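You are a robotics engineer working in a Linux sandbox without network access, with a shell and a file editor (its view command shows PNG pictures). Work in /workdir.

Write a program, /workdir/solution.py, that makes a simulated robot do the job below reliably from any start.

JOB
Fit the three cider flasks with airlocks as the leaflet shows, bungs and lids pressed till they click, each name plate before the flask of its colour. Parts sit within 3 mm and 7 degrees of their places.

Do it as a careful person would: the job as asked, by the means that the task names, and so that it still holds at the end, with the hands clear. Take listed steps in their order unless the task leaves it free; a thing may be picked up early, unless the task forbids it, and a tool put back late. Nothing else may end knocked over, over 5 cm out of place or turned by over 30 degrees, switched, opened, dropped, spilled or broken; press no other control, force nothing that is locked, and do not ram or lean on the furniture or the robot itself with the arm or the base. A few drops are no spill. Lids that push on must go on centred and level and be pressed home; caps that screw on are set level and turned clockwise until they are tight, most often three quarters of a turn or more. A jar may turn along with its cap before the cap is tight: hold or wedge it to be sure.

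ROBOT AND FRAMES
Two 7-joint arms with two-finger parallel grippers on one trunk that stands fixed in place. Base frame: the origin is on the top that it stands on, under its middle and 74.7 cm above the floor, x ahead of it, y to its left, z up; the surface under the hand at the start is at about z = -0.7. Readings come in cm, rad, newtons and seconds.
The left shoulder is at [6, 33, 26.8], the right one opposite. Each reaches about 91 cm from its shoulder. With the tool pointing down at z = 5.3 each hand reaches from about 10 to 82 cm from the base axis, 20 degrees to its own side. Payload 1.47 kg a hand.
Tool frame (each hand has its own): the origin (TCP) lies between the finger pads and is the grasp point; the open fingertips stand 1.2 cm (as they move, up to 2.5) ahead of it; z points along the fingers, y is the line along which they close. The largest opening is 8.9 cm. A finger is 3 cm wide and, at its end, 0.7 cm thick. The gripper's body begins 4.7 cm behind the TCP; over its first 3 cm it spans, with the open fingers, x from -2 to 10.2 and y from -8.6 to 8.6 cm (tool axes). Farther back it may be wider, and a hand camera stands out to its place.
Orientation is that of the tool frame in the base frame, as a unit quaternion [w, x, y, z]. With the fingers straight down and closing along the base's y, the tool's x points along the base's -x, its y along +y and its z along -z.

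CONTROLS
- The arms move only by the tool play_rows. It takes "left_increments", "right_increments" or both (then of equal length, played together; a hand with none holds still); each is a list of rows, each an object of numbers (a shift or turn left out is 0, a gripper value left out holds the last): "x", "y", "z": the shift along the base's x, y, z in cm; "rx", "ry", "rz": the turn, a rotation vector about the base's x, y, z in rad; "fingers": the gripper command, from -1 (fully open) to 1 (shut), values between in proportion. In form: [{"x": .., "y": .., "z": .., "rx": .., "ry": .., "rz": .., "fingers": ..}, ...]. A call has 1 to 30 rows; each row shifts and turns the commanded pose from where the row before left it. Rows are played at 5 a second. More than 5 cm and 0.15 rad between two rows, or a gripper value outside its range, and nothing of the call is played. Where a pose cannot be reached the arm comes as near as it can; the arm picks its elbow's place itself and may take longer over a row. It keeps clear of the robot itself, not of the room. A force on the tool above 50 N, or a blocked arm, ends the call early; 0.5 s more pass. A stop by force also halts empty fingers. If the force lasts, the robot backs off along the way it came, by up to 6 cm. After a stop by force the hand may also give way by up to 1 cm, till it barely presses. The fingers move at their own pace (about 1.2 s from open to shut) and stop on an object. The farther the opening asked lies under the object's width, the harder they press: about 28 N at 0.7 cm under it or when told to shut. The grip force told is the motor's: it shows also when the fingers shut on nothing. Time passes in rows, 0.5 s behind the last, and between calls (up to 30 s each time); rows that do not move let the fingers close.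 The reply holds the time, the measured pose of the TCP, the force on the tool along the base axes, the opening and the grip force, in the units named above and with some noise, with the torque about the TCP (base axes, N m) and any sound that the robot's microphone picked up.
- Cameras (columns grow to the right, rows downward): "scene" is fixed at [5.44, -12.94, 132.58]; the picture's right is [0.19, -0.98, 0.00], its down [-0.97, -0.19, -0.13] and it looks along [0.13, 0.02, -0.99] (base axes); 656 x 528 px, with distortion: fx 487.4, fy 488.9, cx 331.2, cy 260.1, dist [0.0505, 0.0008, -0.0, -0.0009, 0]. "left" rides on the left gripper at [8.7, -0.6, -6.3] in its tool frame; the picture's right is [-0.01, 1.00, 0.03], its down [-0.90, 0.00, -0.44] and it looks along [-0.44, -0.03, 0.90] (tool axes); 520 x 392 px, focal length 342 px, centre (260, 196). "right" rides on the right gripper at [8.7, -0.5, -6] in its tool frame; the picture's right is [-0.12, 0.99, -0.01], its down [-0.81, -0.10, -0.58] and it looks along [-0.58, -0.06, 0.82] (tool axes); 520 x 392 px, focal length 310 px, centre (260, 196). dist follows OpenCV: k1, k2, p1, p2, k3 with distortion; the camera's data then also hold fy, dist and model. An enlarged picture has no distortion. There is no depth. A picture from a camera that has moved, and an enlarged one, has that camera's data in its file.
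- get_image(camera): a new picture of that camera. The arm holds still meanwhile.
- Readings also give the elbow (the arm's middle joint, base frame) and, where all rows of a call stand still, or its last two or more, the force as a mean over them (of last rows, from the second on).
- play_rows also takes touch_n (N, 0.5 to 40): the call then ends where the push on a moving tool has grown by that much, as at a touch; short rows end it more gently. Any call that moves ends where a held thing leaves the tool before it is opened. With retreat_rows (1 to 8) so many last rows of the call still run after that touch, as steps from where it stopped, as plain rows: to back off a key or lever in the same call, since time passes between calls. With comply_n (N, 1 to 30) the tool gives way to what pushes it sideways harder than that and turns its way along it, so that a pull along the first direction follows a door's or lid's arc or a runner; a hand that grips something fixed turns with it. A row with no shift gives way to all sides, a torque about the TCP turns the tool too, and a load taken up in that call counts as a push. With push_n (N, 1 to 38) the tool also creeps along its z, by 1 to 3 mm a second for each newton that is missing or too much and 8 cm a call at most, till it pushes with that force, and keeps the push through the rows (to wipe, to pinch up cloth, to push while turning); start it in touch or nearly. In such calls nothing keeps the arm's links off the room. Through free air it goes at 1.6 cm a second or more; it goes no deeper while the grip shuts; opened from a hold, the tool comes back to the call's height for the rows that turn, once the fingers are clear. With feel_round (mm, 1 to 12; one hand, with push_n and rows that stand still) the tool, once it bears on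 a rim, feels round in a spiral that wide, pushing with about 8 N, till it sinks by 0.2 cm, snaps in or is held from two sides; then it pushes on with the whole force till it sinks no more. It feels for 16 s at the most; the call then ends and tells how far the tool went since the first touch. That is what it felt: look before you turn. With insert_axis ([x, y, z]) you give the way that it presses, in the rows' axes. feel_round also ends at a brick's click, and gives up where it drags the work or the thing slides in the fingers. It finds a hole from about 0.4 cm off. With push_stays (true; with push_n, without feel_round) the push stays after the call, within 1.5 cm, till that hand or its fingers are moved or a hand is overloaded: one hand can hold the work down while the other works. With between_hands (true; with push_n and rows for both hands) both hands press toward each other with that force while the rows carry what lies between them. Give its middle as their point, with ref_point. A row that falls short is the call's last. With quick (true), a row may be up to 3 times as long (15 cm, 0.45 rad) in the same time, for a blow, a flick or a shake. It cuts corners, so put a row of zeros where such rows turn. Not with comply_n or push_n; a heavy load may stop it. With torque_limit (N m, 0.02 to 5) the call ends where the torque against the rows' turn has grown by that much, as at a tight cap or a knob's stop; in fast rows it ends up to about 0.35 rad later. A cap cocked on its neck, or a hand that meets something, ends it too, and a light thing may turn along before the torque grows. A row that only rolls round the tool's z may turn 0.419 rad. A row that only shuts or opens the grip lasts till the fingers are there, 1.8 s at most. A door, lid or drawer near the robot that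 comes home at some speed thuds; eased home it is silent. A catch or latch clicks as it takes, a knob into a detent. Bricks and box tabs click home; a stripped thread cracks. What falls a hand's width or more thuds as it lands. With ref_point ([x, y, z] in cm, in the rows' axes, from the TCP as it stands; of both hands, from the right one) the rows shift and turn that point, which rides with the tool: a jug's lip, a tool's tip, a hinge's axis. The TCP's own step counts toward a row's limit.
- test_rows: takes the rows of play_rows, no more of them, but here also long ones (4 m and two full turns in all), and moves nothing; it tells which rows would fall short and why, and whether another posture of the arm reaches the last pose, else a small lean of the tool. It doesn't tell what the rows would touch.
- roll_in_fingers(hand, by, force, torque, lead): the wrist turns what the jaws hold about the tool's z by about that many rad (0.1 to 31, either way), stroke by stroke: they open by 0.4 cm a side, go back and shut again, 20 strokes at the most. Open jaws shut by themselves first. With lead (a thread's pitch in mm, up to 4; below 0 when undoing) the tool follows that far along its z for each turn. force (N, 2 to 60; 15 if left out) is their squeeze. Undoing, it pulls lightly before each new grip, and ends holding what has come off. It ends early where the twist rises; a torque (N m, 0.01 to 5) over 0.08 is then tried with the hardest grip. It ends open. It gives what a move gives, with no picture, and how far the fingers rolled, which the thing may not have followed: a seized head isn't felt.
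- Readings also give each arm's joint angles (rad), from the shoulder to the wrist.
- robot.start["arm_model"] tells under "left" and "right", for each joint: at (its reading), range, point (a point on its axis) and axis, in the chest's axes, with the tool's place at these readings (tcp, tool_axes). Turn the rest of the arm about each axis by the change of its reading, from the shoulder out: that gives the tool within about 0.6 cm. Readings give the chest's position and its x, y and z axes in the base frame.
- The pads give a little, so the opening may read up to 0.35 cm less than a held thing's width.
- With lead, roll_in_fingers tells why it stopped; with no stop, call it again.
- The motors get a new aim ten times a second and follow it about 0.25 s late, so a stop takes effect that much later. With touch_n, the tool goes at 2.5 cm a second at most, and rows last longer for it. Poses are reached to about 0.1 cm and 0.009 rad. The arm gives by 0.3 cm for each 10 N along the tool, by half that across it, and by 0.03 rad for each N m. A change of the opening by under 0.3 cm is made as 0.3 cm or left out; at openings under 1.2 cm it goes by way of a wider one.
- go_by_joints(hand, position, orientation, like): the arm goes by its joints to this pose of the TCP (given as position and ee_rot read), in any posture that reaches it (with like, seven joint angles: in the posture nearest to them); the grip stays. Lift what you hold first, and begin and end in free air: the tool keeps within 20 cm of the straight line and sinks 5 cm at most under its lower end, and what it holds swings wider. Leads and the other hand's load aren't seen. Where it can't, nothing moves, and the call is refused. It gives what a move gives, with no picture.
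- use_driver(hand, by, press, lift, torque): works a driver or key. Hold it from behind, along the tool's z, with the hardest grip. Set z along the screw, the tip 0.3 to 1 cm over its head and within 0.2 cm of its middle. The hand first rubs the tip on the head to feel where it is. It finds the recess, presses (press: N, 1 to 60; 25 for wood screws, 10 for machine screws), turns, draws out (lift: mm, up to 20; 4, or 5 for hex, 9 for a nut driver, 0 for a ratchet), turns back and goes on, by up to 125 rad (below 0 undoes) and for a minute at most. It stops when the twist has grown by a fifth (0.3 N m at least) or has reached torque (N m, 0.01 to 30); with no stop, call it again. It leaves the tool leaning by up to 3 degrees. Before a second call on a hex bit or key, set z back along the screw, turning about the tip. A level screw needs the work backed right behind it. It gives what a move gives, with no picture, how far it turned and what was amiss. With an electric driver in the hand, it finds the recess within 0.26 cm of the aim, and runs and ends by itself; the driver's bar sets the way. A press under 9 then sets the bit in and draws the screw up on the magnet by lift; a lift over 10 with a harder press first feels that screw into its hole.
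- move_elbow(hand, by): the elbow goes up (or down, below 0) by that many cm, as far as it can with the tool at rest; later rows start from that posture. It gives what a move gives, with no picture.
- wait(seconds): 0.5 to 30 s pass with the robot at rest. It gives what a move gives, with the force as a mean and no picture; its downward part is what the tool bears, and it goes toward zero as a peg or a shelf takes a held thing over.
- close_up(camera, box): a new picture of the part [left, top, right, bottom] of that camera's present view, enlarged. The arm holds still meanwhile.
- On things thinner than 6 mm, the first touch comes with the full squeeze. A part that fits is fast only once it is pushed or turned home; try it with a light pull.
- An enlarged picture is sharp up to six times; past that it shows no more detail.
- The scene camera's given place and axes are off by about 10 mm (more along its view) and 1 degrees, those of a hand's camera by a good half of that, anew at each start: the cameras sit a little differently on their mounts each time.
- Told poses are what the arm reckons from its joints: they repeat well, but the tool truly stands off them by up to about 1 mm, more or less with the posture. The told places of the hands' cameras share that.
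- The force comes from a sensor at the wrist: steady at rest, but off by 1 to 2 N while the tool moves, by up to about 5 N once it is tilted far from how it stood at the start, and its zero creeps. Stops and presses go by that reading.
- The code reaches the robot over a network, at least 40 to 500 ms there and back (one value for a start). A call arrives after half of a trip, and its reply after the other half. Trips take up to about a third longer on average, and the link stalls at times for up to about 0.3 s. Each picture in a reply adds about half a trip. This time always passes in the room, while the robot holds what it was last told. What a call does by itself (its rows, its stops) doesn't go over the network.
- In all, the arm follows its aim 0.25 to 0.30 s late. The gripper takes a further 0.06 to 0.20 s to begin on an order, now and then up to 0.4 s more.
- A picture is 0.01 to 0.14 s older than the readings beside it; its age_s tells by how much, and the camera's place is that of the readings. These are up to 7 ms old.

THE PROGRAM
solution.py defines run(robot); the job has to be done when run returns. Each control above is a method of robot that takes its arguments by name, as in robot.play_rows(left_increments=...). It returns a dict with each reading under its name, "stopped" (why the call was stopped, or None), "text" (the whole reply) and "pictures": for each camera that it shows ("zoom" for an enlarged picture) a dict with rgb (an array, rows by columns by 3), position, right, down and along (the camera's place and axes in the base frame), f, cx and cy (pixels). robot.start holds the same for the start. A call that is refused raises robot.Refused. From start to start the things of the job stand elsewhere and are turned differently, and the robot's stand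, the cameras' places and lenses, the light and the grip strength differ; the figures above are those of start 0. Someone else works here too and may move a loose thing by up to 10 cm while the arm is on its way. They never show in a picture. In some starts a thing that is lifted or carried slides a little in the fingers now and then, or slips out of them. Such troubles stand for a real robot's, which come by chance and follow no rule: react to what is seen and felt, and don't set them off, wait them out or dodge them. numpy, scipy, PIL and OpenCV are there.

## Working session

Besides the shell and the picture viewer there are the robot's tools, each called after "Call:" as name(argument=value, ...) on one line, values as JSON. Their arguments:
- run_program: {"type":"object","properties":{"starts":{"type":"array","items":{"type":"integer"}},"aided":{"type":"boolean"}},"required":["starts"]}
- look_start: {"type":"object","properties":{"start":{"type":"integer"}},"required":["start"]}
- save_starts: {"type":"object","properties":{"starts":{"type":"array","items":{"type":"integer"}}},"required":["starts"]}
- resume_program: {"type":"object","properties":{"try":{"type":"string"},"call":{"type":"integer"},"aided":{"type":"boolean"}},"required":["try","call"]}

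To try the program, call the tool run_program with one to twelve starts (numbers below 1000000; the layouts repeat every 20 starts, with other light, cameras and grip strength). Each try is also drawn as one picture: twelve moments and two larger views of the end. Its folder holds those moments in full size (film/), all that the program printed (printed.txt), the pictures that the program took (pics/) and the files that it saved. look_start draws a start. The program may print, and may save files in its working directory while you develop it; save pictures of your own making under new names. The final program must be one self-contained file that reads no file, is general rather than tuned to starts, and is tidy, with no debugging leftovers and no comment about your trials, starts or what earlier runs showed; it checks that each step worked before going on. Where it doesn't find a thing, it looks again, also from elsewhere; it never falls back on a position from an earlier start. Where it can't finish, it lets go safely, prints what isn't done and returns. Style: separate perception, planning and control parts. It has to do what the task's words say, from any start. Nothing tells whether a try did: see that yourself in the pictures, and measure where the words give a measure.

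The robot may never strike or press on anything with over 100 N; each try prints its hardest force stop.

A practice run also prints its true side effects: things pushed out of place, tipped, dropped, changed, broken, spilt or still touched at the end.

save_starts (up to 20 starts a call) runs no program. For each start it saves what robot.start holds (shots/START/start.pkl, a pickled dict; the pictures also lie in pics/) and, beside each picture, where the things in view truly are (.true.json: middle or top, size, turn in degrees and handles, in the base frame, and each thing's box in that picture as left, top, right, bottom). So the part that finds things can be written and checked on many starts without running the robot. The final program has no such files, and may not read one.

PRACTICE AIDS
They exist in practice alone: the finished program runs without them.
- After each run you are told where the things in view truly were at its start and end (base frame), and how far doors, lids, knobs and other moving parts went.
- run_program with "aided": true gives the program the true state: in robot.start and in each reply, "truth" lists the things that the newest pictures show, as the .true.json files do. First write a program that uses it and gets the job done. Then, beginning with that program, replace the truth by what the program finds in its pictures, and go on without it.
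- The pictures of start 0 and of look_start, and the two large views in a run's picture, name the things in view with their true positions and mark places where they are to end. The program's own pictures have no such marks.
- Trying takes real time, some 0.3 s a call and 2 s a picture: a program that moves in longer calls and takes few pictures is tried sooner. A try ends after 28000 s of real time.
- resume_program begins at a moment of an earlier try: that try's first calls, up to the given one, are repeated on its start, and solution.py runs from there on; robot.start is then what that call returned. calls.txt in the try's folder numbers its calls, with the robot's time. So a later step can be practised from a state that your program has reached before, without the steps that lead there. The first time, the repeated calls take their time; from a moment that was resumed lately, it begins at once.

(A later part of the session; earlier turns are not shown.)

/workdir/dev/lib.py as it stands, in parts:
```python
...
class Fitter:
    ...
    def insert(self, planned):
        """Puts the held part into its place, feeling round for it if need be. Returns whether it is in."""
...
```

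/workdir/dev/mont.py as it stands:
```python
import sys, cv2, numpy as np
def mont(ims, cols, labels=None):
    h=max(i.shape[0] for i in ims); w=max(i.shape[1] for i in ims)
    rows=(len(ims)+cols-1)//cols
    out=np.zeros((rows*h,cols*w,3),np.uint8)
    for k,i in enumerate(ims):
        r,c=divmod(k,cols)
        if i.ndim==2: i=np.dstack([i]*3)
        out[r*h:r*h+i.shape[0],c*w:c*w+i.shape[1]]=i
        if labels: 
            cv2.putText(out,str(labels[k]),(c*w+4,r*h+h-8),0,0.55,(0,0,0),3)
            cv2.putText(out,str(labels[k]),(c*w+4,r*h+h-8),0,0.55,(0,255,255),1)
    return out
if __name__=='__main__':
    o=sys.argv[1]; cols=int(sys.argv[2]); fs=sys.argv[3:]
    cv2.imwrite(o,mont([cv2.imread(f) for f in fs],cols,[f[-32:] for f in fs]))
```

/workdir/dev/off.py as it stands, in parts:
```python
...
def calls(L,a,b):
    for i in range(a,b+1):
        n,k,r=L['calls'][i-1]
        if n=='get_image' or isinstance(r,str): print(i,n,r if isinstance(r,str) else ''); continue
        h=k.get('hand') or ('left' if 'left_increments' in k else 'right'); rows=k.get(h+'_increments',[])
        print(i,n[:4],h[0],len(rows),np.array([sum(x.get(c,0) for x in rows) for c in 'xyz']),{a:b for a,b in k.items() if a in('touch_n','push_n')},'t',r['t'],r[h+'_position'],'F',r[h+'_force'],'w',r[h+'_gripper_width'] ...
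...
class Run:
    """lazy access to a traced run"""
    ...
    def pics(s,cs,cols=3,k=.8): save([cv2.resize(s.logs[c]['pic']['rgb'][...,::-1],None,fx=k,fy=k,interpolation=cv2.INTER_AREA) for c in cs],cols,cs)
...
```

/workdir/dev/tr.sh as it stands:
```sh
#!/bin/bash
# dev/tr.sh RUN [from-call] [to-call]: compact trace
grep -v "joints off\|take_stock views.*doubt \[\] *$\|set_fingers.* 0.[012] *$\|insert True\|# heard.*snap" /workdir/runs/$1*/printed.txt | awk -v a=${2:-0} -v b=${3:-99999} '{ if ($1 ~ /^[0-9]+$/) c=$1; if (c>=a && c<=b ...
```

Call:
run_program(starts=[110,112,101], aided=true)

```text
start 110: the program ran to its end; ended at 884 s after 483 calls; force stops 0; side effects: none; picture: runs/024_start110/film.png
truly, at the start (base frame, cm): airlock cup middle [88.9, 5.3, 3.2], turned -41.0 degrees; airlock bell middle [57.0, -8.7, 1.3], turned -134.0 degrees; red name plate middle [10.0, 14.4, 2.3], turned 25.0 degrees; airlock cup middle [73.6, -17.3, 3.2], turned 134.0 degrees; airlock bell middle [44.4, 21.8, 1.3], turned -95.0 degrees; yellow name plate middle [16.6, 17.4, 2.3], turned 25.0 degrees; airlock cup middle [41.6, -9.9, 3.2], turned -149.0 degrees; airlock bell middle [74.9, 18.1, 1.3], turned 55.0 degrees; rubber bung middle [22.0, -7.6, 1.0], turned 101.0 degrees; airlock lid middle [10.7, -19.4, 0.7], turned -141.0 degrees; rubber bung middle [31.9, -8.3, 1.0], turned -108.0 degrees; airlock lid middle [51.1, -12.4, 0.7], turned -175.0 degrees; rubber bung middle [-6.9, -9.9, 1.0], turned -7.0 degrees; airlock lid middle [31.7, -17.5, 0.7], turned -158.0 degrees
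truly, at the end (base frame, cm): airlock cup middle [33.7, 1.6, 18.7], turned -178.0 degrees; red name plate middle [45.3, 10.6, 2.2], turned 180.0 degrees; airlock cup middle [45.3, 1.5, 18.7], turned 176.0 degrees; yellow name plate middle [33.8, 10.7, 2.2], turned 180.0 degrees; airlock cup middle [22.1, 1.7, 18.7], turned -135.0 degrees; green name plate middle [22.1, 10.8, 2.2], turned 0.0 degrees; rubber bung middle [45.3, 1.5, 16.1], turned 130.0 degrees; airlock lid middle [22.1, 1.7, 22.3], turned -51.0 degrees; rubber bung middle [33.7, 1.6, 16.1], turned -87.0 degrees; airlock lid middle [33.7, 1.6, 22.3], turned -145.0 degrees; rubber bung middle [22.0, 1.7, 16.1], turned 9.0 degrees; airlock lid middle [45.3, 1.5, 22.3], turned -165.0 degrees
d_held moved [0.03 0.06 0.03] 0.2deg err[ 0.03  0.07 -0.05]/0 
 406  746 rack_offset [-0.    0.    0.11] 
 408  750 sink 4.0 -> 0.15 side [0.02 0.07] clicks 3 
 408  750 insert True clicks 3 
  # heard 409 snap
 409  752 sink 28.0 -> -0.09 side [-0.03  0.02] clicks 4 
 410  753 set_fingers 4.74 -> 4.72 0.2 
 413  756 next_transfer ======== left lid@[ 31.76 -17.52   0.72]/0 w4.0 tilt 0->0 seat True q[ 1.1   0.58  0.    1.83 -0.    0.73  0.05] q[ 0.67  0.1   0.    1.86 -0.    1.18 -0.38] 
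 414  759 set_fingers 5.30 -> 5.28 0.1 
 419  769 follow_up lid@[ 31.67 -17.47   0.72]/0 err[-0.03  0.03  0.02]/0 share 1.00 like 0.59 losses [] 
 421  773 follow_up lid@[ 31.67 -17.52   0.72]/0 err[-0.03 -0.02  0.02]/0 share 1.00 like 0.46 losses [] 
 424  777 set_fingers 2.50 -> 4.08 28.0 
 431  787 find_held moved [ 0.03 -0.08  0.03] 0.2deg err[ 0.06 -0.06 -0.01]/1 
 431  787 rack_offset [-0.02  0.14  0.06] 
 433  790 sink 4.0 -> 0.67 side [0.04 0.01] clicks 4 
 434  792 sink 8.0 -> 0.67 side [ 0.07 -0.01] clicks 4 
 435  809 insert False clicks 4 
 439  812 find_held moved [-0.06  0.02  0.62] 0.1deg err[-0.05  0.12 -0.11]/0 
 439  812 rack_offset [0.   0.13 0.04] 
 441  813 find_held moved [-0.  0. -0.] 0.1deg err[-0.09  0.05 -0.12]/0 
 441  813 rack_offset [0.   0.12 0.07] 
 443  817 sink 4.0 -> 0.08 side [0.01 0.02] clicks 4 
 443  817 insert True clicks 4 
 444  819 sink 28.0 -> 0.00 side [ 0.   -0.02] clicks 4 
 445  821 set_fingers 4.70 -> 4.64 0.1 
 447  823 set_fingers 1.50 -> 1.44 0.1 
  # heard 449 snap
 449  828 sink 40 -> 0.30 side [0.12 0.05] clicks 5 
 449  828 press_home None clicks 5 
 453  832 next_transfer ======== left lid@[ 10.8  -19.28   0.72]/0 w4.0 tilt 15->15 seat True q[ 1.83  0.4  -0.32  2.25 -0.    0.27  0.5 ] q[ 1.73 -0.42 -0.41  2.34 -0.43  1.29  2.02] 
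 454  835 set_fingers 5.30 -> 5.28 0.1 
 461  849 follow_up lid@[ 10.65 -19.3    0.72]/0 err[-0.05  0.1   0.02]/0 share 1.00 like 0.54 losses [] 
 463  854 follow_up lid@[ 10.65 -19.34   0.72]/0 err[-0.05  0.06  0.02]/0 share 1.00 like 0.52 losses [] 
 466  857 set_fingers 2.50 -> 3.87 27.5 
 473  866 find_held moved [-0.19 -0.04  0.21] 0.1deg err[-0.17  0.01 -0.29]/0 
 473  866 rack_offset [-0.21  0.03 -0.04] 
 475  870 sink 4.0 -> 0.07 side [-0.01  0.01] clicks 5 
 475  870 insert True clicks 5 
  # heard 476 snap
 476  872 sink 28.0 -> -0.11 side [-0.04 -0.02] clicks 6 
 477  873 set_fingers 4.70 -> 4.76 0.1 
All three flasks are fitted.
  # calls 483 pics 70 sim 884 robot wall 963 own 141

start 112: the program did not end by itself; ended at 1710 s after 602 calls; force stops 0; side effects: tf lid is still touched; picture: runs/024_start112/film.png
truly, at the start (base frame, cm): airlock cup middle [41.4, -7.6, 3.3], turned 140.0 degrees; red name plate middle [28.7, -59.4, 2.4], turned 147.0 degrees; airlock cup middle [49.8, -7.6, 3.3], turned 55.0 degrees; yellow name plate middle [22.5, -55.4, 2.4], turned -33.0 degrees; airlock cup middle [32.6, 17.1, 3.3], turned -34.0 degrees; airlock bell middle [46.3, -37.0, 1.3], turned -133.0 degrees; green name plate middle [16.3, -51.4, 2.4], turned -33.0 degrees; rubber bung middle [55.2, -8.4, 1.0], turned -17.0 degrees; airlock lid middle [45.8, 11.1, 0.8], turned 86.0 degrees; rubber bung middle [62.4, -30.6, 1.0], turned 47.0 degrees; airlock lid middle [46.1, -52.9, 0.8], turned 116.0 degrees; rubber bung middle [38.2, 10.5, 1.0], turned -127.0 degrees; airlock lid middle [42.1, -70.8, 0.8], turned 10.0 degrees; airlock rest middle [25.2, 7.8, 0.9], turned -62.0 degrees; leaflet middle [59.6, 20.5, 12.5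], turned -79.0 degrees; slotted block middle [22.5, -55.4, 0.4], turned -33.0 degrees
truly, at the end (base frame, cm): airlock cup middle [30.8, -13.2, 19.0], turned 123.0 degrees; red name plate middle [21.7, -15.2, 2.3], turned 102.0 degrees; airlock cup middle [49.8, -7.6, 3.3], turned 55.0 degrees; airlock bell middle [30.8, -13.2, 21.3], turned 27.0 degrees; yellow name plate middle [24.2, -26.6, 2.3], turned 102.0 degrees; airlock cup middle [33.3, -24.7, 19.0], turned -82.0 degrees; airlock bell middle [46.3, -37.0, 1.3], turned -133.0 degrees; green name plate middle [26.8, -38.2, 2.3], turned -77.0 degrees; rubber bung middle [33.3, -24.7, 16.4], turned -38.0 degrees; airlock lid middle [33.3, -24.7, 22.8], turned 57.0 degrees; rubber bung middle [30.8, -13.1, 16.4], turned 84.0 degrees; airlock lid middle [30.7, -13.1, 24.7], turned -171.0 degrees; airlock lid middle [42.1, -70.8, 0.8], turned 10.0 degrees; airlock rest middle [25.2, 7.8, 0.9], turned -62.0 degrees
):
  File "<frozen runpy>", line 203, in _run_module_as_main
  File "<frozen runpy>", line 88, in _run_code
  File "solution.py", line 2352, in run
    try: _run(robot)
         ~~~~^^^^^^^
  File "solution.py", line 2339, in run
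    job.work()
    ~~~~~~~~^^
  File "solution.py", line 2320, in work
    self.fill(kind, flask)
    ~~~~~~~~~^^^^^^^^^^^^^
  File "solution.py", line 2309, in fill
    if (kind, flask) in self.world.fitted or not self.attempt(kind, flask):
                                                 ~~~~~~~~~~~~^^^^^^^^^^^^^
  File "solution.py", line 2285, in attempt
    fitter.seat()
    ~~~~~~~~~~~^^
  File "solution.py", line 2244, in seat
    if insert(place) or has_clicked():
       ~~~~~~^^^^^^^
  File "/workdir/dev/trace_dev.py", line 21, in g
    t=time.process_time(); r=f(*a,**k); t=time.process_time()-t
                             ~^^^^^^^^
  File "solution.py", line 2177, in insert
    goal = self.line_up(planned, at_rack=True).goal
           ~~~~~~~~~~~~^^^^^^^^^^^^^^^^^^^^^^^
  File "solution.py", line 2126, in line_up
    driver.reach(arm, planned.above, gently=not at_rack)
    ~~~~~~~~~~~~^^^^^^^^^^^^^^^^^^^^^^^^^^^^^^^^^^^^^^^^
  File "solution.py", line 1878, in reach
    unhindered = self.move(arm, goal, 0.5, touch_n=TOUCH) if gently else self.move(arm, goal)
                                                                         ~~~~~~~~~^^^^^^^^^^^
  File "solution.py", line 1872, in move
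    return not self.play(arm, rows, **options)["stopped"]
               ~~~~~~~~~^^^^^^^^^^^^^^^^^^^^^^
  File "solution.py", line 1859, in play
    reply = self.call("play_rows", **{f"{arm.side}_increments": rows[first:first + 30]}, **options)
  File "solution.py", line 1839, in call
    reply = getattr(self.robot, control)(**arguments)
  File "/workdir/dev/rec.py", line 18, in f
    try: r=getattr(s.r,n)(**k)
           ~~~~~~~~~~~~~~^^^^^
           ~~~~~~~~~~~~^^
    nap()
    ~~~^^
       ~~~~~~~~~~~~~^^^^^^^^^^^^^^^^^^^^
  File "/workdir/dev/rec.py", line 4, in h
    def h(*a): raise KeyboardInterrupt('watchdog')
               ^^^^^^^^^^^^^^^^^^^^^^^^^^^^^^^^^^^
KeyboardInterrupt: watchdog

start 101: the program ran to its end; ended at 734 s after 436 calls; force stops 0; side effects: none; picture: runs/024_start101/film.png
truly, at the start (base frame, cm): airlock cup middle [55.6, 42.5, 2.8], turned -101.0 degrees; airlock bell middle [72.9, 31.9, 0.9], turned 159.0 degrees; red name plate middle [26.1, 6.6, 1.9], turned -155.0 degrees; airlock cup middle [92.1, 47.8, 2.8], turned 39.0 degrees; airlock bell middle [65.8, 58.3, 0.9], turned 160.0 degrees; yellow name plate middle [13.1, 0.5, 1.9], turned -155.0 degrees; airlock cup middle [86.5, 63.5, 2.8], turned -115.0 degrees; airlock bell middle [75.7, 16.0, 0.9], turned 0.0 degrees; green name plate middle [19.6, 3.5, 1.9], turned 25.0 degrees; airlock lid middle [63.1, 9.6, 0.4], turned 86.0 degrees; airlock lid middle [9.9, -12.1, 0.4], turned -27.0 degrees; rubber bung middle [82.5, 25.0, 0.6], turned -158.0 degrees; airlock lid middle [46.4, -3.4, 0.4], turned 74.0 degrees; slotted block middle [19.6, 3.5, 0.0], turned -155.0 degrees
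truly, at the end (base frame, cm): airlock cup middle [36.8, 16.6, 18.2], turned -147.0 degrees; red name plate middle [52.1, 36.2, 1.8], turned 30.0 degrees; airlock cup middle [56.7, 28.3, 18.2], turned -95.0 degrees; yellow name plate middle [42.1, 30.2, 1.8], turned 31.0 degrees; airlock cup middle [46.7, 22.5, 18.2], turned 96.0 degrees; airlock bell middle [36.8, 16.6, 20.4], turned -44.0 degrees; green name plate middle [32.2, 24.4, 1.8], turned 31.0 degrees; rubber bung middle [56.7, 28.4, 15.6], turned 10.0 degrees; airlock lid middle [46.7, 22.5, 21.8], turned 87.0 degrees; rubber bung middle [36.8, 16.6, 15.6], turned 24.0 degrees; airlock lid middle [36.8, 16.6, 21.8], turned 34.0 degrees; rubber bung middle [46.7, 22.5, 15.6], turned -168.0 degrees; airlock lid middle [56.7, 28.3, 21.8], turned 105.0 degrees
eat True q[ 0.45  0.61 -0.06  1.89  0.    0.39  0.14] q[ 0.25 -0.37  0.    2.44  0.    0.81  0.  ] 
 366  625 set_fingers 5.28 -> 5.33 0.0 
 369  630 follow_up lid@[63.09  9.7   0.33]/0 err[-0.01  0.1  -0.07]/0 share 1.00 like 0.61 losses [[75.71 16.11  1.24]] 
 371  634 follow_up lid@[63.11  9.69  0.33]/0 err[ 0.01  0.09 -0.07]/0 share 1.00 like 0.55 losses [[75.71 16.11  1.24]] 
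 374  639 set_fingers 2.48 -> 3.81 28.2 
 381  647 find_held moved [ 0.08 -0.01  0.08] 0.1deg err[-0.02  0.12 -0.09]/0 
 381  647 rack_offset [-0.08  0.06  0.02] 
 383  651 sink 4.0 -> 0.16 side [0.05 0.01] clicks 3 
 383  651 insert True clicks 3 
  # heard 384 snap
 384  654 sink 28.0 -> -0.10 side [-0.03 -0.04] clicks 4 
 385  655 set_fingers 4.68 -> 4.68 0.0 
 388  658 next_transfer ======== left lid@[46.43 -3.31  0.33]/0 w4.0 tilt 0->0 seat True q[ 0.73  0.53 -0.    1.94  0.    0.68 -0.05] q[ 0.09  0.12 -0.    1.85  0.    1.17 -0.16] 
 389  659 set_fingers 5.28 -> 5.27 0.3 
 392  664 follow_up lid@[46.43 -3.26  0.33]/0 err[ 0.03  0.14 -0.07]/0 share 1.00 like 0.56 losses [[75.71 16.11  1.24]] 
 394  669 follow_up lid@[46.43 -3.29  0.33]/0 err[ 0.03  0.11 -0.07]/0 share 1.00 like 0.54 losses [[75.71 16.11  1.24]] 
 397  673 set_fingers 2.48 -> 4.09 27.8 
 404  683 find_held moved [ 0.02 -0.02  0.02] 0.1deg err[-0.07  0.06 -0.13]/0 
 404  683 rack_offset [-0.08 -0.    0.08] 
 406  687 sink 4.0 -> 0.14 side [0.06 0.02] clicks 4 
 406  687 insert True clicks 4 
  # heard 407 snap
 407  689 sink 28.0 -> -0.11 side [ 0.03 -0.03] clicks 5 
 408  691 set_fingers 4.73 -> 4.77 0.0 
 411  694 next_transfer ======== left lid@[  9.97 -12.16   0.33]/0 w4.0 tilt 0->0 seat True q[ 1.48  0.3  -0.    2.31  0.    0.53 -0.09] q[ 0.49 -0.42  0.    2.41  0.    1.16 -0.02] 
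 412  695 set_fingers 5.28 -> 5.24 0.1 
 415  700 follow_up lid@[  9.98 -12.07   0.33]/0 err[ 0.08  0.03 -0.07]/0 share 1.00 like 0.48 losses [[75.71 16.11  1.24]] 
 417  705 follow_up lid@[  9.97 -12.11   0.33]/0 err[ 0.07 -0.01 -0.07]/0 share 1.00 like 0.49 losses [[75.71 16.11  1.24]] 
 420  709 set_fingers 2.48 -> 4.09 28.3 
 427  720 find_held moved [ 0.02 -0.02  0.01] 0.1deg err[-0.01  0.05 -0.05]/0 
 427  720 rack_offset [-0.1   0.05  0.08] 
 429  724 sink 4.0 -> 0.13 side [ 0.   -0.02] clicks 5 
 429  724 insert True clicks 5 
  # heard 430 snap
 430  726 sink 28.0 -> -0.08 side [0.01 0.  ] clicks 6 
 431  727 set_fingers 4.79 -> 4.77 0.1 
All three flasks are fitted.
  # calls 436 pics 70 sim 734 robot wall 810 own 81
```

```bash
cd /workdir; dev/tr.sh 024_start112 20 | grep -v "set_fingers\|rack_off\|find_seated\|sink [0-9.]* -> -\?0.[012]" | cut -c1-190
```

```text
 20 35 look_at [29.95 -25.72 7.44] 
 22 39 look_at [29.95 -25.72 7.44] 
 22 39 calibrate [30.67 -25.23 -0.47] 0.946 0.69 
 22 39 match_plates [red yellow green] 
 22 39 take_stock views 10 missing [('red', 1), ('yellow', 1)] doubt [red@[28.7 -59.32 2.3]/0 yellow@[22.95 -54.81 2.3]/0 yellow@[26.51 13.37 2.3]/0 yellow@[31.56 3.87 2.
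 24 74 look_at [28.7 -59.32 2.3] 
 24 74 take_stock views 11 missing [] doubt [yellow@[26.45 13.35 2.3]/0 yellow@[70.2 -0.97 2.3]/0] (5s)
 31 99 calibrate [30.64 -25.22 -0.34] 0.943 0.68 
 31 99 ==== right yellow@[22.43 -55.36 2.44]/0 w0.8 tilt 38->38 seat True
 36 110 follow_up yellow@[22.54 -55.49 2.44]/0 err[0.04 -0.09 0.04]/0 s0.74 l0.63
 38 114 follow_up yellow@[22.52 -55.45 2.44]/0 err[0.02 -0.05 0.04]/0 s0.70 l0.56
 53 140 find_standing moved [0.14 0.01 -0.] err[-0.01 0.13 0.04]/0 
 56 144 sink 4.0 -> 0.93 c0 
 57 146 sink 8.0 -> 0.92 c0 
 60 149 sink 4.0 -> 0.97 c0 
 61 151 sink 8.0 -> 0.95 c0 
 64 154 sink 4.0 -> 1.05 c0 
 65 156 sink 8.0 -> 1.05 c0 
 68 159 sink 4.0 -> 1.05 c0 
 69 161 sink 8.0 -> 1.02 c0 
 72 165 sink 4.0 -> 1.02 c0 
 73 166 sink 8.0 -> 1.02 c0 
 73 166 insert_edge_on False c0 
 81 177 find_standing moved [0.19 -0.02 -0.] err[0.01 0.09 0.04]/0 
 84 182 insert_edge_on True c0 
 90 190 ==== right red@[28.67 -59.36 2.44]/0 w4.5 tilt 0->0 seat True
 94 199 follow_up red@[28.69 -59.44 2.44]/0 err[-0.01 0.06 0.04]/0 s0.70 l0.48
 96 203 follow_up red@[28.68 -59.46 2.44]/0 err[-0.02 0.04 0.04]/0 s0.57 l0.49
 106 222 find_held moved [0.05 0. 0.05] 0.1deg err[0.04 -0.01 -0.01]/0 
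 108 225 sink 4.0 -> 0.92 c0 
 109 226 sink 8.0 -> 0.92 c0 
 # stop 110 stopped in row 10 (right hand): it sank and bears again, or is held from two sides
 116 238 ==== right green@[16.45 -51.55 2.44]/0 w0.8 tilt 38->38 seat True
 121 252 follow_up green@[16.34 -51.52 2.44]/0 err[0.14 -0.12 0.04]/0 s0.64 l0.48
 123 256 follow_up green@[16.27 -51.46 2.44]/0 err[0.07 -0.06 0.04]/0 s0.70 l0.44
 139 287 find_standing moved [-0.04 -0.03 0.] err[0.02 -0.08 0.04]/0 
 142 292 insert_edge_on True c0 
 148 299 ==== left bung@[38.2 10.52 1.09]/0 w3.8 tilt 0->0 seat True
 154 314 follow_up bung@[38.16 10.51 1.09]/0 err[-0.04 0.01 0.09]/0 s1.00 l0.51
 156 319 follow_up bung@[38.19 10.52 1.09]/0 err[-0.01 0.02 0.09]/0 s1.00 l0.58
 166 334 find_held moved [0.01 -0.04 0.01] 0.1deg err[-0.05 0.16 0.05]/0 
 169 342 sink 28.0 -> -0.57 c0 
 174 352 sink 40 -> -1.41 c0 
 174 352 press_home None c0 
Setback: the bung is not where it was left.
 184 368 look_at [33.27 -24.64 1.66] 
 186 371 look_at [33.27 -24.64 1.66] 
 186 371 take_stock views 2 missing [('bung', 1)] doubt [] (9s)
 188 384 look_at [45.55 -56.75 0.66] 
 188 384 take_stock views 3 missing [('bung', 1)] doubt [] (12s)
 192 403 look_at [36.83 10.95 0.66] 
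 192 403 take_stock views 4 missing [('bung', 1)] doubt [] (16s)
 196 425 look_at [11.4 -97.02 0.66] 
 196 425 take_stock views 5 missing [('bung', 1)] doubt [] (16s)
 199 445 look_at [65.42 -7.34 0.66] 
 199 445 take_stock views 6 missing [('bung', 1)] doubt [] (16s)
 202 466 look_at [89.53 -79.86 0.66] 
 202 466 take_stock views 7 missing [('bung', 1)] doubt [] (16s)
 205 487 look_at [9.48 4.94 0.66] 
 205 487 take_stock views 8 missing [('bung', 1)] doubt [] (19s)
 209 515 look_at [61.22 49.07 0.66] 
 209 515 take_stock views 9 missing [('bung', 1)] doubt [bung@[55.29 45.67 1.59]/90] (17s)
 211 533 look_at [55.29 45.67 1.59] 
 211 533 take_stock views 10 missing [('bung', 1)] doubt [] (16s)
 214 554 look_at [8.82 -85.3 0.66] 
 214 554 take_stock views 11 missing [('bung', 1)] doubt [] (16s)
 # refused go_by_joints it found no way there; nothing moved
 222 582 look_at [-3.38 -20.41 0.66] 
 222 582 take_stock views 12 missing [('bung', 1)] doubt [] (15s)
 224 599 look_at [56.98 3.09 0.66] 
 224 599 take_stock views 13 missing [('bung', 1)] doubt [] (15s)
 # refused go_by_joints it found no way there; nothing moved
 # refused go_by_joints it found no way there; nothing moved
 # refused go_by_joints it found no way there; nothing moved
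 231 621 look_at [-16.92 31.91 0.66] 
 231 621 take_stock views 14 missing [('bung', 1)] doubt [] (16s)
 234 644 look_at [79.77 -82. 0.66] 
 234 644 take_stock views 15 missing [('bung', 1)] doubt [] (16s)
 237 669 look_at [24.1 40.92 0.66] 
 237 669 take_stock views 16 missing [('bung', 1)] doubt [] (16s)
 237 669 ==== left bung@[55.19 -8.4 1.09]/0 w3.8 tilt 0->0 seat True
 # heard 238 thud, thud
 241 692 follow_up bung@[55.08 -8.43 1.09]/0 err[-0.12 -0.03 0.09]/0 s1.00 l0.48
 243 697 follow_up bung@[55.08 -8.44 1.09]/0 err[-0.12 -0.04 0.09]/0 s1.00 l0.51
 253 714 find_held moved [0.03 -0.02 0.03] 0.1deg err[-0.11 0.02 0.07]/0 
 261 731 press_home None c1 
 265 736 ==== right bung@[62.4 -30.59 1.09]/0 w3.8 tilt 0->0 seat True
 272 753 follow_up bung@[62.36 -30.58 1.09]/0 err[-0.04 0.02 0.09]/0 s1.00 l0.43
 274 758 follow_up bung@[62.36 -30.6 1.09]/0 err[-0.04 0. 0.09]/0 s1.00 l0.52
 284 774 find_held moved [0.02 0.01 0.02] 0.0deg err[-0.11 0.03 -0.]/0 
 292 790 press_home None c2 
 298 798 look_at [89.53 -79.86 0.66] 
 301 802 look_at [11.4 -97.02 0.66] 
 304 806 look_at [76.66 -21.25 0.66] 
 306 808 look_at [50.47 -88.44 0.66] 
 309 814 look_at [31.92 42.63 0.66] 
 309 814 ==== left bung@[22.31 31.13 1.59]/90 w3.8 tilt 30->60 seat True
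 313 824 follow_up bung@[22.2 31.04 1.59]/90 err[-0.1 0.04 0.09]/90 s1.00 l0.41
 315 829 follow_up bung@[22.26 31.03 1.59]/90 err[-0.04 0.03 0.09]/90 s1.00 l0.39
 327 848 find_held moved [0.02 -0.03 0.03] 0.1deg err[-0.03 0. -0.18]/1 
 329 853 sink 4.0 -> 0.68 c2 
 331 858 sink 28.0 -> -0.31 c2 
 336 868 sink 40 -> -1.16 c2 
 336 868 press_home None c2 
Setback: the bung is not where it was left.
 346 883 look_at [35.79 -36.15 1.66] 
 348 888 look_at [35.79 -36.15 1.66] 
 348 888 take_stock views 2 missing [('bung', 1)] doubt [] (8s)
 350 900 look_at [25.78 -69.29 0.66] 
 350 900 take_stock views 3 missing [('bung', 1)] doubt [] (11s)
 353 915 look_at [64.75 -13.63 0.66] 
 353 915 take_stock views 4 missing [('bung', 1)] doubt [] (14s)
 359 942 look_at [8.34 -17.83 0.66] 
 359 942 take_stock views 5 missing [('bung', 1)] doubt [] (17s)
 364 970 look_at [89.53 -79.86 0.66] 
 364 970 take_stock views 6 missing [('bung', 1)] doubt [] (15s)
 367 991 look_at [33.87 43.06 0.66] 
 367 991 take_stock views 7 missing [('bung', 1)] doubt [bung@[33.87 33.25 1.43]/65 bung@[34.87 27.94 1.59]/90] (12s)
 370 1008 look_at [33.87 33.25 1.43] 
 370 1008 take_stock views 8 missing [('bung', 1)] doubt [] (14s)
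 373 1028 look_at [-15.63 26.05 0.66] 
 373 1028 take_stock views 9 missing [('bung', 1)] doubt [] (14s)
 376 1048 look_at [64.18 -67. 0.66] 
 376 1048 take_stock views 10 missing [('bung', 1)] doubt [] (16s)
 378 1068 look_at [11.4 -97.02 0.66] 
 378 1068 take_stock views 11 missing [('bung', 1)] doubt [] (17s)
 # refused go_by_joints it found no way there; nothing moved
 383 1094 look_at [57.41 1.14 0.66] 
 383 1094 take_stock views 12 missing [('bung', 1)] doubt [] (16s)
 385 1114 look_at [54.64 23.05 0.66] 
 385 1114 take_stock views 13 missing [('bung', 1)] doubt [] (17s)
 389 1139 look_at [17.78 -60.81 0.66] 
 389 1139 take_stock views 14 missing [('bung', 1)] doubt [] (18s)
 393 1163 look_at [57.65 9.38 0.66] 
 393 1163 take_stock views 15 missing [('bung', 1)] doubt [] (16s)
 399 1193 look_at [-11.77 8.47 0.66] 
 399 1193 take_stock views 16 missing [('bung', 1)] doubt [] (19s)
 399 1193 ==== None 
 405 1225 look_at [89.53 -79.86 0.66] 
 408 1230 look_at [11.4 -97.02 0.66] 
 411 1235 look_at [77.09 -23.21 0.66] 
 415 1243 look_at [31.92 42.63 0.66] 
 415 1243 take_stock views 4 missing [('bung', 1)] doubt [] (2s)
 421 1258 look_at [-13.06 14.33 0.66] 
 421 1258 take_stock views 5 missing [('bung', 1)] doubt [] (6s)
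 427 1280 look_at [8.01 -62.95 0.66] 
 427 1280 take_stock views 6 missing [('bung', 1)] doubt [] (7s)
 429 1289 look_at [59.8 -84.34 0.66] 
 429 1289 take_stock views 7 missing [('bung', 1)] doubt [] (7s)
 431 1299 look_at [54.32 -22.07 0.66] 
 431 1299 take_stock views 8 missing [('bung', 1)] doubt [] (6s)
 436 1315 look_at [1.86 -6.97 0.66] 
 436 1315 take_stock views 9 missing [('bung', 1)] doubt [] (9s)
 440 1334 look_at [37.27 -74.96 0.66] 
 440 1334 take_stock views 10 missing [('bung', 1)] doubt [] (10s)
 443 1350 look_at [49.69 36.3 0.66] 
 443 1350 take_stock views 11 missing [('bung', 1)] doubt [] (11s)
 446 1369 look_at [2.62 -47.75 0.66] 
 446 1369 take_stock views 12 missing [('bung', 1)] doubt [] (11s)
 449 1384 look_at [45.22 -17.92 0.66] 
 449 1384 take_stock views 13 missing [('bung', 1)] doubt [] (15s)
 453 1408 look_at [-9.77 27.34 0.66] 
 453 1408 take_stock views 14 missing [('bung', 1)] doubt [] (17s)
 456 1431 look_at [53.55 18.72 0.66] 
 456 1431 take_stock views 15 missing [('bung', 1)] doubt [] (16s)
 459 1452 look_at [45.98 -58.71 0.66] 
 459 1452 take_stock views 16 missing [('bung', 1)] doubt [] (19s)
 459 1452 ==== None 
 459 1452 ==== right cup@[32.39 17.19 3.36]/0 w3.9 tilt 0->0 seat True
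 464 1480 follow_up cup@[32.44 17.09 3.36]/0 err[-0.16 -0.01 0.06]/0 s1.00 l0.54
 466 1484 follow_up cup@[32.46 17.07 3.36]/0 err[-0.14 -0.03 0.06]/0 s1.00 l0.57
 476 1500 find_held moved [0.02 -0. 0.02] 0.1deg err[-0.04 0.1 0.]/0 
 484 1514 ==== left cup@[41.34 -7.54 3.36]/0 w3.9 tilt 0->0 seat True
 # heard 485 thud, thud, thud
 490 1527 follow_up cup@[41.35 -7.49 3.36]/0 err[-0.05 0.11 0.06]/0 s1.00 l0.65
 492 1531 follow_up cup@[41.32 -7.5 3.36]/0 err[-0.08 0.1 0.06]/0 s1.00 l0.66
 502 1547 find_held moved [0.03 -0.01 0.03] 0.3deg err[-0.04 0.18 0.05]/0 
 510 1560 ==== right bell@[25.62 24.77 1.35]/0 w2.3 tilt 0->0 seat True
 517 1578 follow_up bell@[25.63 24.76 1.35]/0 err[-0.07 -0.04 0.05]/0 s1.00 l0.48
 519 1583 follow_up bell@[25.64 24.78 1.35]/0 err[-0.06 -0.02 0.05]/0 s1.00 l0.52
 529 1599 find_held moved [-0. -0.01 -0.] 0.1deg err[-0.07 -0.03 0.01]/1 
 537 1610 ==== right bell@[12.29 2.29 1.35]/0 w2.3 tilt 0->0 seat True
 541 1617 follow_up bell@[12.2 2.17 1.35]/0 err[-0.1 -0.03 0.05]/0 s1.00 l0.48
 543 1622 follow_up bell@[12.22 2.18 1.35]/0 err[-0.08 -0.02 0.05]/0 s1.00 l0.51
 553 1636 find_held moved [0.09 0.01 0.08] 0.2deg err[-0.1 0.1 -0.02]/0 
 561 1646 ==== right lid@[45.72 11.09 0.78]/0 w4.1 tilt 0->0 seat True
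 565 1653 follow_up lid@[45.82 11.19 0.78]/0 err[0.02 0.09 -0.02]/0 s1.00 l0.46
 567 1658 follow_up lid@[45.84 11.18 0.78]/0 err[0.04 0.08 -0.02]/0 s1.00 l0.42
 577 1673 find_held moved [0.03 0. 0.03] 0.1deg err[-0.04 0.04 -0.04]/0 
 579 1674 find_held moved [0. -0.01 0.] 0.1deg err[0.05 0.03 -0.02]/0 
 586 1685 ==== right lid@[45.99 -52.81 0.78]/0 w4.1 tilt 0->0 seat True
 591 1692 follow_up lid@[46.09 -52.86 0.78]/0 err[-0.01 0.04 -0.02]/0 s1.00 l0.54
 593 1696 follow_up lid@[46.08 -52.88 0.78]/0 err[-0.02 0.02 -0.02]/0 s1.00 l0.54
 # calls 601 pics 113 sim 1709 robot wall 2012 own 688
Traceback (most recent call last):
 File "solution.py", line 2352, in run
 try: _run(robot)
 ~~~~^^^^^^^
 File "solution.py", line 2339, in run
 job.work()
 ~~~~~~~~^^
 File "solution.py", line 2320, in work
 self.fill(kind, flask)
 ~~~~~~~~~^^^^^^^^^^^^^
 File "solution.py", line 2309, in fill
 if (kind, flask) in self.world.fitted or not self.attempt(kind, flask):
 ~~~~~~~~~~~~^^^^^^^^^^^^^
 File "solution.py", line 2285, in attempt
 fitter.seat()
 ~~~~~~~~~~~^^
 File "solution.py", line 2244, in seat
 if insert(place) or has_clicked():
 ~~~~~~^^^^^^^
 File "/workdir/dev/trace_dev.py", line 21, in g
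 t=time.process_time(); r=f(*a,**k); t=time.process_time()-t
 ~^^^^^^^^
 File "solution.py", line 2177, in insert
 goal = self.line_up(planned, at_rack=True).goal
 ~~~~~~~~~~~~^^^^^^^^^^^^^^^^^^^^^^^
 File "solution.py", line 2126, in line_up
 driver.reach(arm, planned.above, gently=not at_rack)
 ~~~~~~~~~~~~^^^^^^^^^^^^^^^^^^^^^^^^^^^^^^^^^^^^^^^^
 File "solution.py", line 1878, in reach
 unhindered = self.move(arm, goal, 0.5, touch_n=TOUCH) if gently else self.move(arm, goal)
 ~~~~~~~~~^^^^^^^^^^^
 File "solution.py", line 1872, in move
 return not self.play(arm, rows, **options)["stopped"]
 ~~~~~~~~~^^^^^^^^^^^^^^^^^^^^^^
 File "solution.py", line 1859, in play
 reply = self.call("play_rows", **{f"{arm.side}_increments": rows[first:first + 30]}, **options)
 File "solution.py", line 1839, in call
 reply = getattr(self.robot, control)(**arguments)
 File "/workdir/dev/rec.py", line 18, in f
 try: r=getattr(s.r,n)(**k)
 ~~~~~~~~~~~~~~^^^^^
 File "/workdir/dev/rec.py", line 4, in h
 def h(*a): raise KeyboardInterrupt('watchdog')
 ^^^^^^^^^^^^^^^^^^^^^^^^^^^^^^^^^^^
KeyboardInterrupt: watchdog
```

```bash
cd /workdir; cat > tmp/t.py <<'E'
import sys; sys.path.insert(0,'/workdir/dev')
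from off import *
R=Run('024_start112')
calls(R.L,159,159); calls(R.L,166,178); calls(R.L,253,262); calls(R.L,327,340)
R.pics([166,178,186,327,340,53],3,.9)
for c in (166,178,327,340):
    print(c,[(t['centre'],t['tilt']) for t in R.logs[c]['truth'] if 'bung' in t['name']])
E
python tmp/t.py; for r in 022 023_start103 023_start115 024_start110 024_start112 024_start101; do echo $r; awk '/next_transfer/{on=($0~/bung@/)} on' runs/$r*/printed.txt | grep "sink\|set_fingers 2\|next_tr" | sed 's/ q\[.*//; s/  */ /g; s/next_transfer ========//; s/@.*tilt/ tilt/' | awk '/bung/{printf "\n"} {$1="";$2="";printf "%s;",$0}' | sed 's/ side [^]]*\]//g; s/set_fingers//g; s/seat True//; s/clicks /c/g; s/  */ /g'; echo; done
```

```text
159 play l 2 [0 0 0] {} t 324.7 [38.14, 10.5, 3.83] F [-0.2, 0.6, 3.2] w 3.48 27.9  
166 get_image 
167 play l 1 [-0.09 -0.04  0.18] {} t 335.6 [33.13, -24.64, 22.01] F [0.3, 0.0, -0.3] w 3.48 28.6  
168 play l 15 [ 0.11  0.01 -3.59] {'touch_n': 4.0} t 339.0 [33.27, -24.64, 19.25] F [0.2, 0.1, 0.0] w 3.91 28.3 stopped in row 13 (left hand): the force on the tool changed by as much as was asked; the  
169 play l 10 [ 0.    0.   -2.46] {'touch_n': 28.0} t 341.7 [33.41, -24.87, 18.68] F [-3.5, 8.1, 23.5] w 3.91 28.1  
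170 play l 2 [0 0 0] {} t 343.5 [33.39, -24.87, 18.69] F [0.4, 0.2, 0.2] w 4.61 0.1  
171 play l 3 [0.   0.   2.83] {} t 344.9 [33.29, -24.68, 19.55] F [0.1, -0.1, 0.2] w 4.61 0.1  
172 play l 2 [0 0 0] {} t 346.4 [33.29, -24.67, 19.53] F [0.0, 0.0, 0.1] w 3.91 27.7  
173 play l 1 [-0.01 -0.04  1.99] {} t 347.6 [33.28, -24.67, 21.6] F [0.2, 0.3, -0.2] w 3.91 28.0  
174 play l 19 [-0.   -0.04 -4.58] {'touch_n': 40} t 352.1 [33.4, -24.85, 18.91] F [-3.2, 7.0, 23.6] w 3.89 28.0  
175 play l 1 [-0.12  0.18  2.69] {} t 353.3 [33.24, -24.66, 19.74] F [2.3, -4.7, 0.7] w 3.79 28.0  
176 play l 1 [ 0.05 -0.02 -0.19] {} t 354.2 [33.24, -24.66, 19.74] F [1.6, -2.9, 2.4] w 3.79 27.6  
177 play l 3 [0.08 0.07 8.93] {} t 355.8 [33.31, -24.43, 28.49] F [0.3, 0.1, 0.1] w 3.79 28.1  
178 get_image 
253 get_image 
254 play l 1 [-0.17  0.1   0.02] {} t 714.9 [33.05, -24.59, 21.95] F [0.4, 0.2, -0.2] w 3.41 28.4  
255 play l 15 [ 0.02 -0.05 -3.62] {'touch_n': 4.0} t 718.3 [33.1, -24.63, 19.32] F [1.0, -0.6, 0.5] w 3.79 28.1 stopped in row 13 (left hand): the force on the tool changed by as much as was asked; the  
256 play l 10 [ 0.    0.   -2.46] {'touch_n': 28.0} t 721.0 [33.11, -24.64, 19.28] F [1.1, 0.2, 0.9] w 3.79 27.6 stopped in row 10 (left hand): the force on the tool changed by as much as was asked; the  
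257 play l 2 [0 0 0] {} t 722.6 [33.05, -24.6, 19.21] F [0.1, 0.2, 0.1] w 4.51 0.0  
258 play l 3 [0.   0.   2.31] {} t 723.9 [33.06, -24.59, 21.57] F [0.4, 0.3, 0.6] w 4.51 0.0  
259 play l 2 [0 0 0] {} t 725.7 [33.06, -24.59, 21.57] F [0.2, 0.3, 0.2] w 1.51 0.0  
260 play l 1 [ 0.17 -0.02 -0.05] {} t 726.6 [33.2, -24.57, 21.46] F [0.3, 0.3, 0.2] w 1.51 0.1  
261 play l 18 [ 0.03 -0.04 -4.44] {'touch_n': 40} t 730.8 [33.25, -24.63, 20.33] F [0.6, 0.8, 1.0] w 1.37 0.5 stopped in row 17 (left hand): the force on the tool changed by as much as was asked; the  snap
262 play l 1 [-0.05  0.06  1.13] {} t 731.7 [33.12, -24.55, 21.42] F [0.2, 0.2, 0.3] w 1.37 0.0  
327 get_image 
328 play l 1 [ 0.03 -0.01 -0.14] {} t 849.8 [35.57, -34.96, 21.88] F [0.1, 1.4, -1.2] w 3.96 27.7  
329 play l 15 [-0.03 -0.01 -3.62] {'touch_n': 4.0} t 852.8 [35.53, -35.04, 19.72] F [0.5, 0.2, -1.3] w 3.96 27.7 stopped in row 11 (left hand): the force on the tool changed by as much as was asked; the  
330 play l 7 [ 0.01  0.07 -1.74] {'touch_n': 8.0} t 855.0 [35.56, -35.02, 19.23] F [0.4, 1.5, -0.1] w 3.96 27.7 stopped in row 7 (left hand): the force on the tool changed by as much as was asked; the c 
331 play l 10 [ 0.    0.   -2.46] {'touch_n': 28.0} t 857.7 [35.59, -35.13, 18.92] F [-2.1, 7.4, 22.1] w 3.96 27.8  
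332 play l 2 [0 0 0] {} t 859.9 [35.59, -35.11, 18.92] F [0.1, 1.3, -0.8] w 4.63 0.0  
333 play l 3 [0.   0.   2.63] {} t 861.3 [35.52, -34.89, 19.39] F [0.3, 1.4, -0.9] w 4.68 0.1  
334 play l 2 [0 0 0] {} t 863.1 [35.55, -34.99, 19.36] F [0.7, 1.3, -0.8] w 3.96 27.4  
335 play l 1 [-0.1   0.28  2.19] {} t 864.0 [35.46, -34.66, 21.5] F [0.4, 1.7, -1.2] w 3.96 27.1  
336 play l 18 [-0.01 -0.05 -4.45] {'touch_n': 40} t 868.4 [35.51, -34.9, 19.19] F [-1.7, 6.6, 21.6] w 3.96 27.6  
337 play l 1 [-0.05  0.24  2.31] {} t 869.4 [35.54, -34.81, 19.32] F [3.9, -9.9, -2.7] w 3.96 28.1  
338 play l 1 [-0.02 -0.08  0.07] {} t 870.3 [35.57, -34.84, 19.37] F [4.8, -9.7, -3.5] w 3.96 27.7  
339 play l 3 [-1.29  5.54  6.01] {} t 872.5 [34.11, -29.04, 25.48] F [0.3, 1.5, -1.0] w 3.96 28.2  
340 get_image 
166 [([55.2, -8.4, 1.0], 0), ([62.4, -30.6, 1.0], 0), ([33.4, -24.7, 19.0], 0)]
178 [([55.2, -8.4, 1.0], 0), ([62.4, -30.6, 1.0], 0), ([33.2, -24.3, 26.1], 4)]
327 [([33.3, -24.7, 16.4], 0), ([30.8, -13.1, 16.4], 0), ([35.8, -36.1, 19.3], 1)]
340 [([33.3, -24.7, 16.4], 0), ([30.8, -13.1, 16.4], 0), ([34.5, -30.8, 22.8], 31)]
022

 right bung tilt 15->15 ; 2.49 -> 3.55 27.0; sink 4.0 -> 0.07 c0; sink 28.0 -> -0.44 c1;
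 right bung tilt 0->0 ; 2.49 -> 3.52 26.0; sink 4.0 -> 0.31 c1; sink 28.0 -> -0.62 c2;
 right bung tilt 15->15 ; 2.49 -> 3.55 26.3; sink 4.0 -> 0.09 c2; sink 28.0 -> -0.62 c3;
023_start103

 left bung tilt 30->30 ; 2.38 -> 3.44 26.4; sink 4.0 -> 0.02 c0; sink 28.0 -> -0.38 c1;
 right bung tilt 0->0 ; 2.38 -> 3.44 27.7; sink 4.0 -> 0.76 c1; sink 8.0 -> 0.12 c1; sink 28.0 -> -0.52 c2;
 right bung tilt 0->0 ;
 right bung tilt 0->0 ; 2.38 -> 3.48 28.2; sink 4.0 -> 0.61 c2; sink 8.0 -> 0.58 c2; sink 28.0 -> -0.17 c2; sink 40 -> -0.05 c3;
023_start115

 right bung tilt 0->0 ; 2.74 -> 3.67 24.4; sink 4.0 -> 0.79 c0; sink 8.0 -> 0.66 c0; sink 28.0 -> 0.00 c0; sink 40 -> 0.06 c1;
 right bung tilt 0->0 ; 2.74 -> 3.71 25.7; sink 4.0 -> 0.61 c1; sink 8.0 -> -0.01 c1; sink 28.0 -> -0.18 c2;
 right bung tilt 0->0 ; 2.74 -> 3.82 28.2; sink 4.0 -> 0.87 c2; sink 8.0 -> 0.17 c2; sink 28.0 -> -0.20 c2; sink 40 -> 0.06 c3;
024_start110

 left bung tilt 0->0 ; 2.27 -> 3.48 28.0; sink 4.0 -> 0.29 c0; sink 28.0 -> -0.43 c0; sink 40 -> 0.04 c1;
 left bung tilt 0->0 ; 2.27 -> 3.48 27.3; sink 4.0 -> 0.14 c1; sink 28.0 -> -0.59 c2;
 left bung tilt 15->15 ;
 left bung tilt 60->60 ; 2.27 -> 3.48 27.6; sink 4.0 -> 0.24 c2; sink 28.0 -> -0.61 c3;
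024_start112

 left bung tilt 0->0 ; 2.33 -> 3.48 27.9; sink 4.0 -> 0.05 c0; sink 28.0 -> -0.57 c0; sink 40 -> -1.41 c0;
 left bung tilt 0->0 ; 2.33 -> 3.41 28.0; sink 4.0 -> 0.21 c0; sink 28.0 -> -0.04 c0; sink 40 -> 0.01 c1;
 right bung tilt 0->0 ; 2.33 -> 3.48 27.7; sink 4.0 -> 0.13 c1; sink 28.0 -> -0.28 c1; sink 40 -> 0.07 c2;
 left bung tilt 30->60 ; 2.32 -> 3.53 28.0; sink 4.0 -> 0.68 c2; sink 8.0 -> 0.19 c2; sink 28.0 -> -0.31 c2; sink 40 -> -1.16 c2;
024_start101

 left bung tilt 15->15 ; 2.24 -> 3.32 27.6; sink 4.0 -> 0.11 c0; sink 28.0 -> -0.47 c0; sink 40 -> -0.02 c1;
 left bung tilt 15->15 ; 2.24 -> 3.32 26.6; sink 4.0 -> 0.15 c1; sink 28.0 -> -0.94 c2;
 right bung tilt 15->15 ; 2.24 -> 3.19 24.8; sink 4.0 -> 0.19 c2; sink 28.0 -> -0.02 c2; sink 40 -> 0.03 c3;
```

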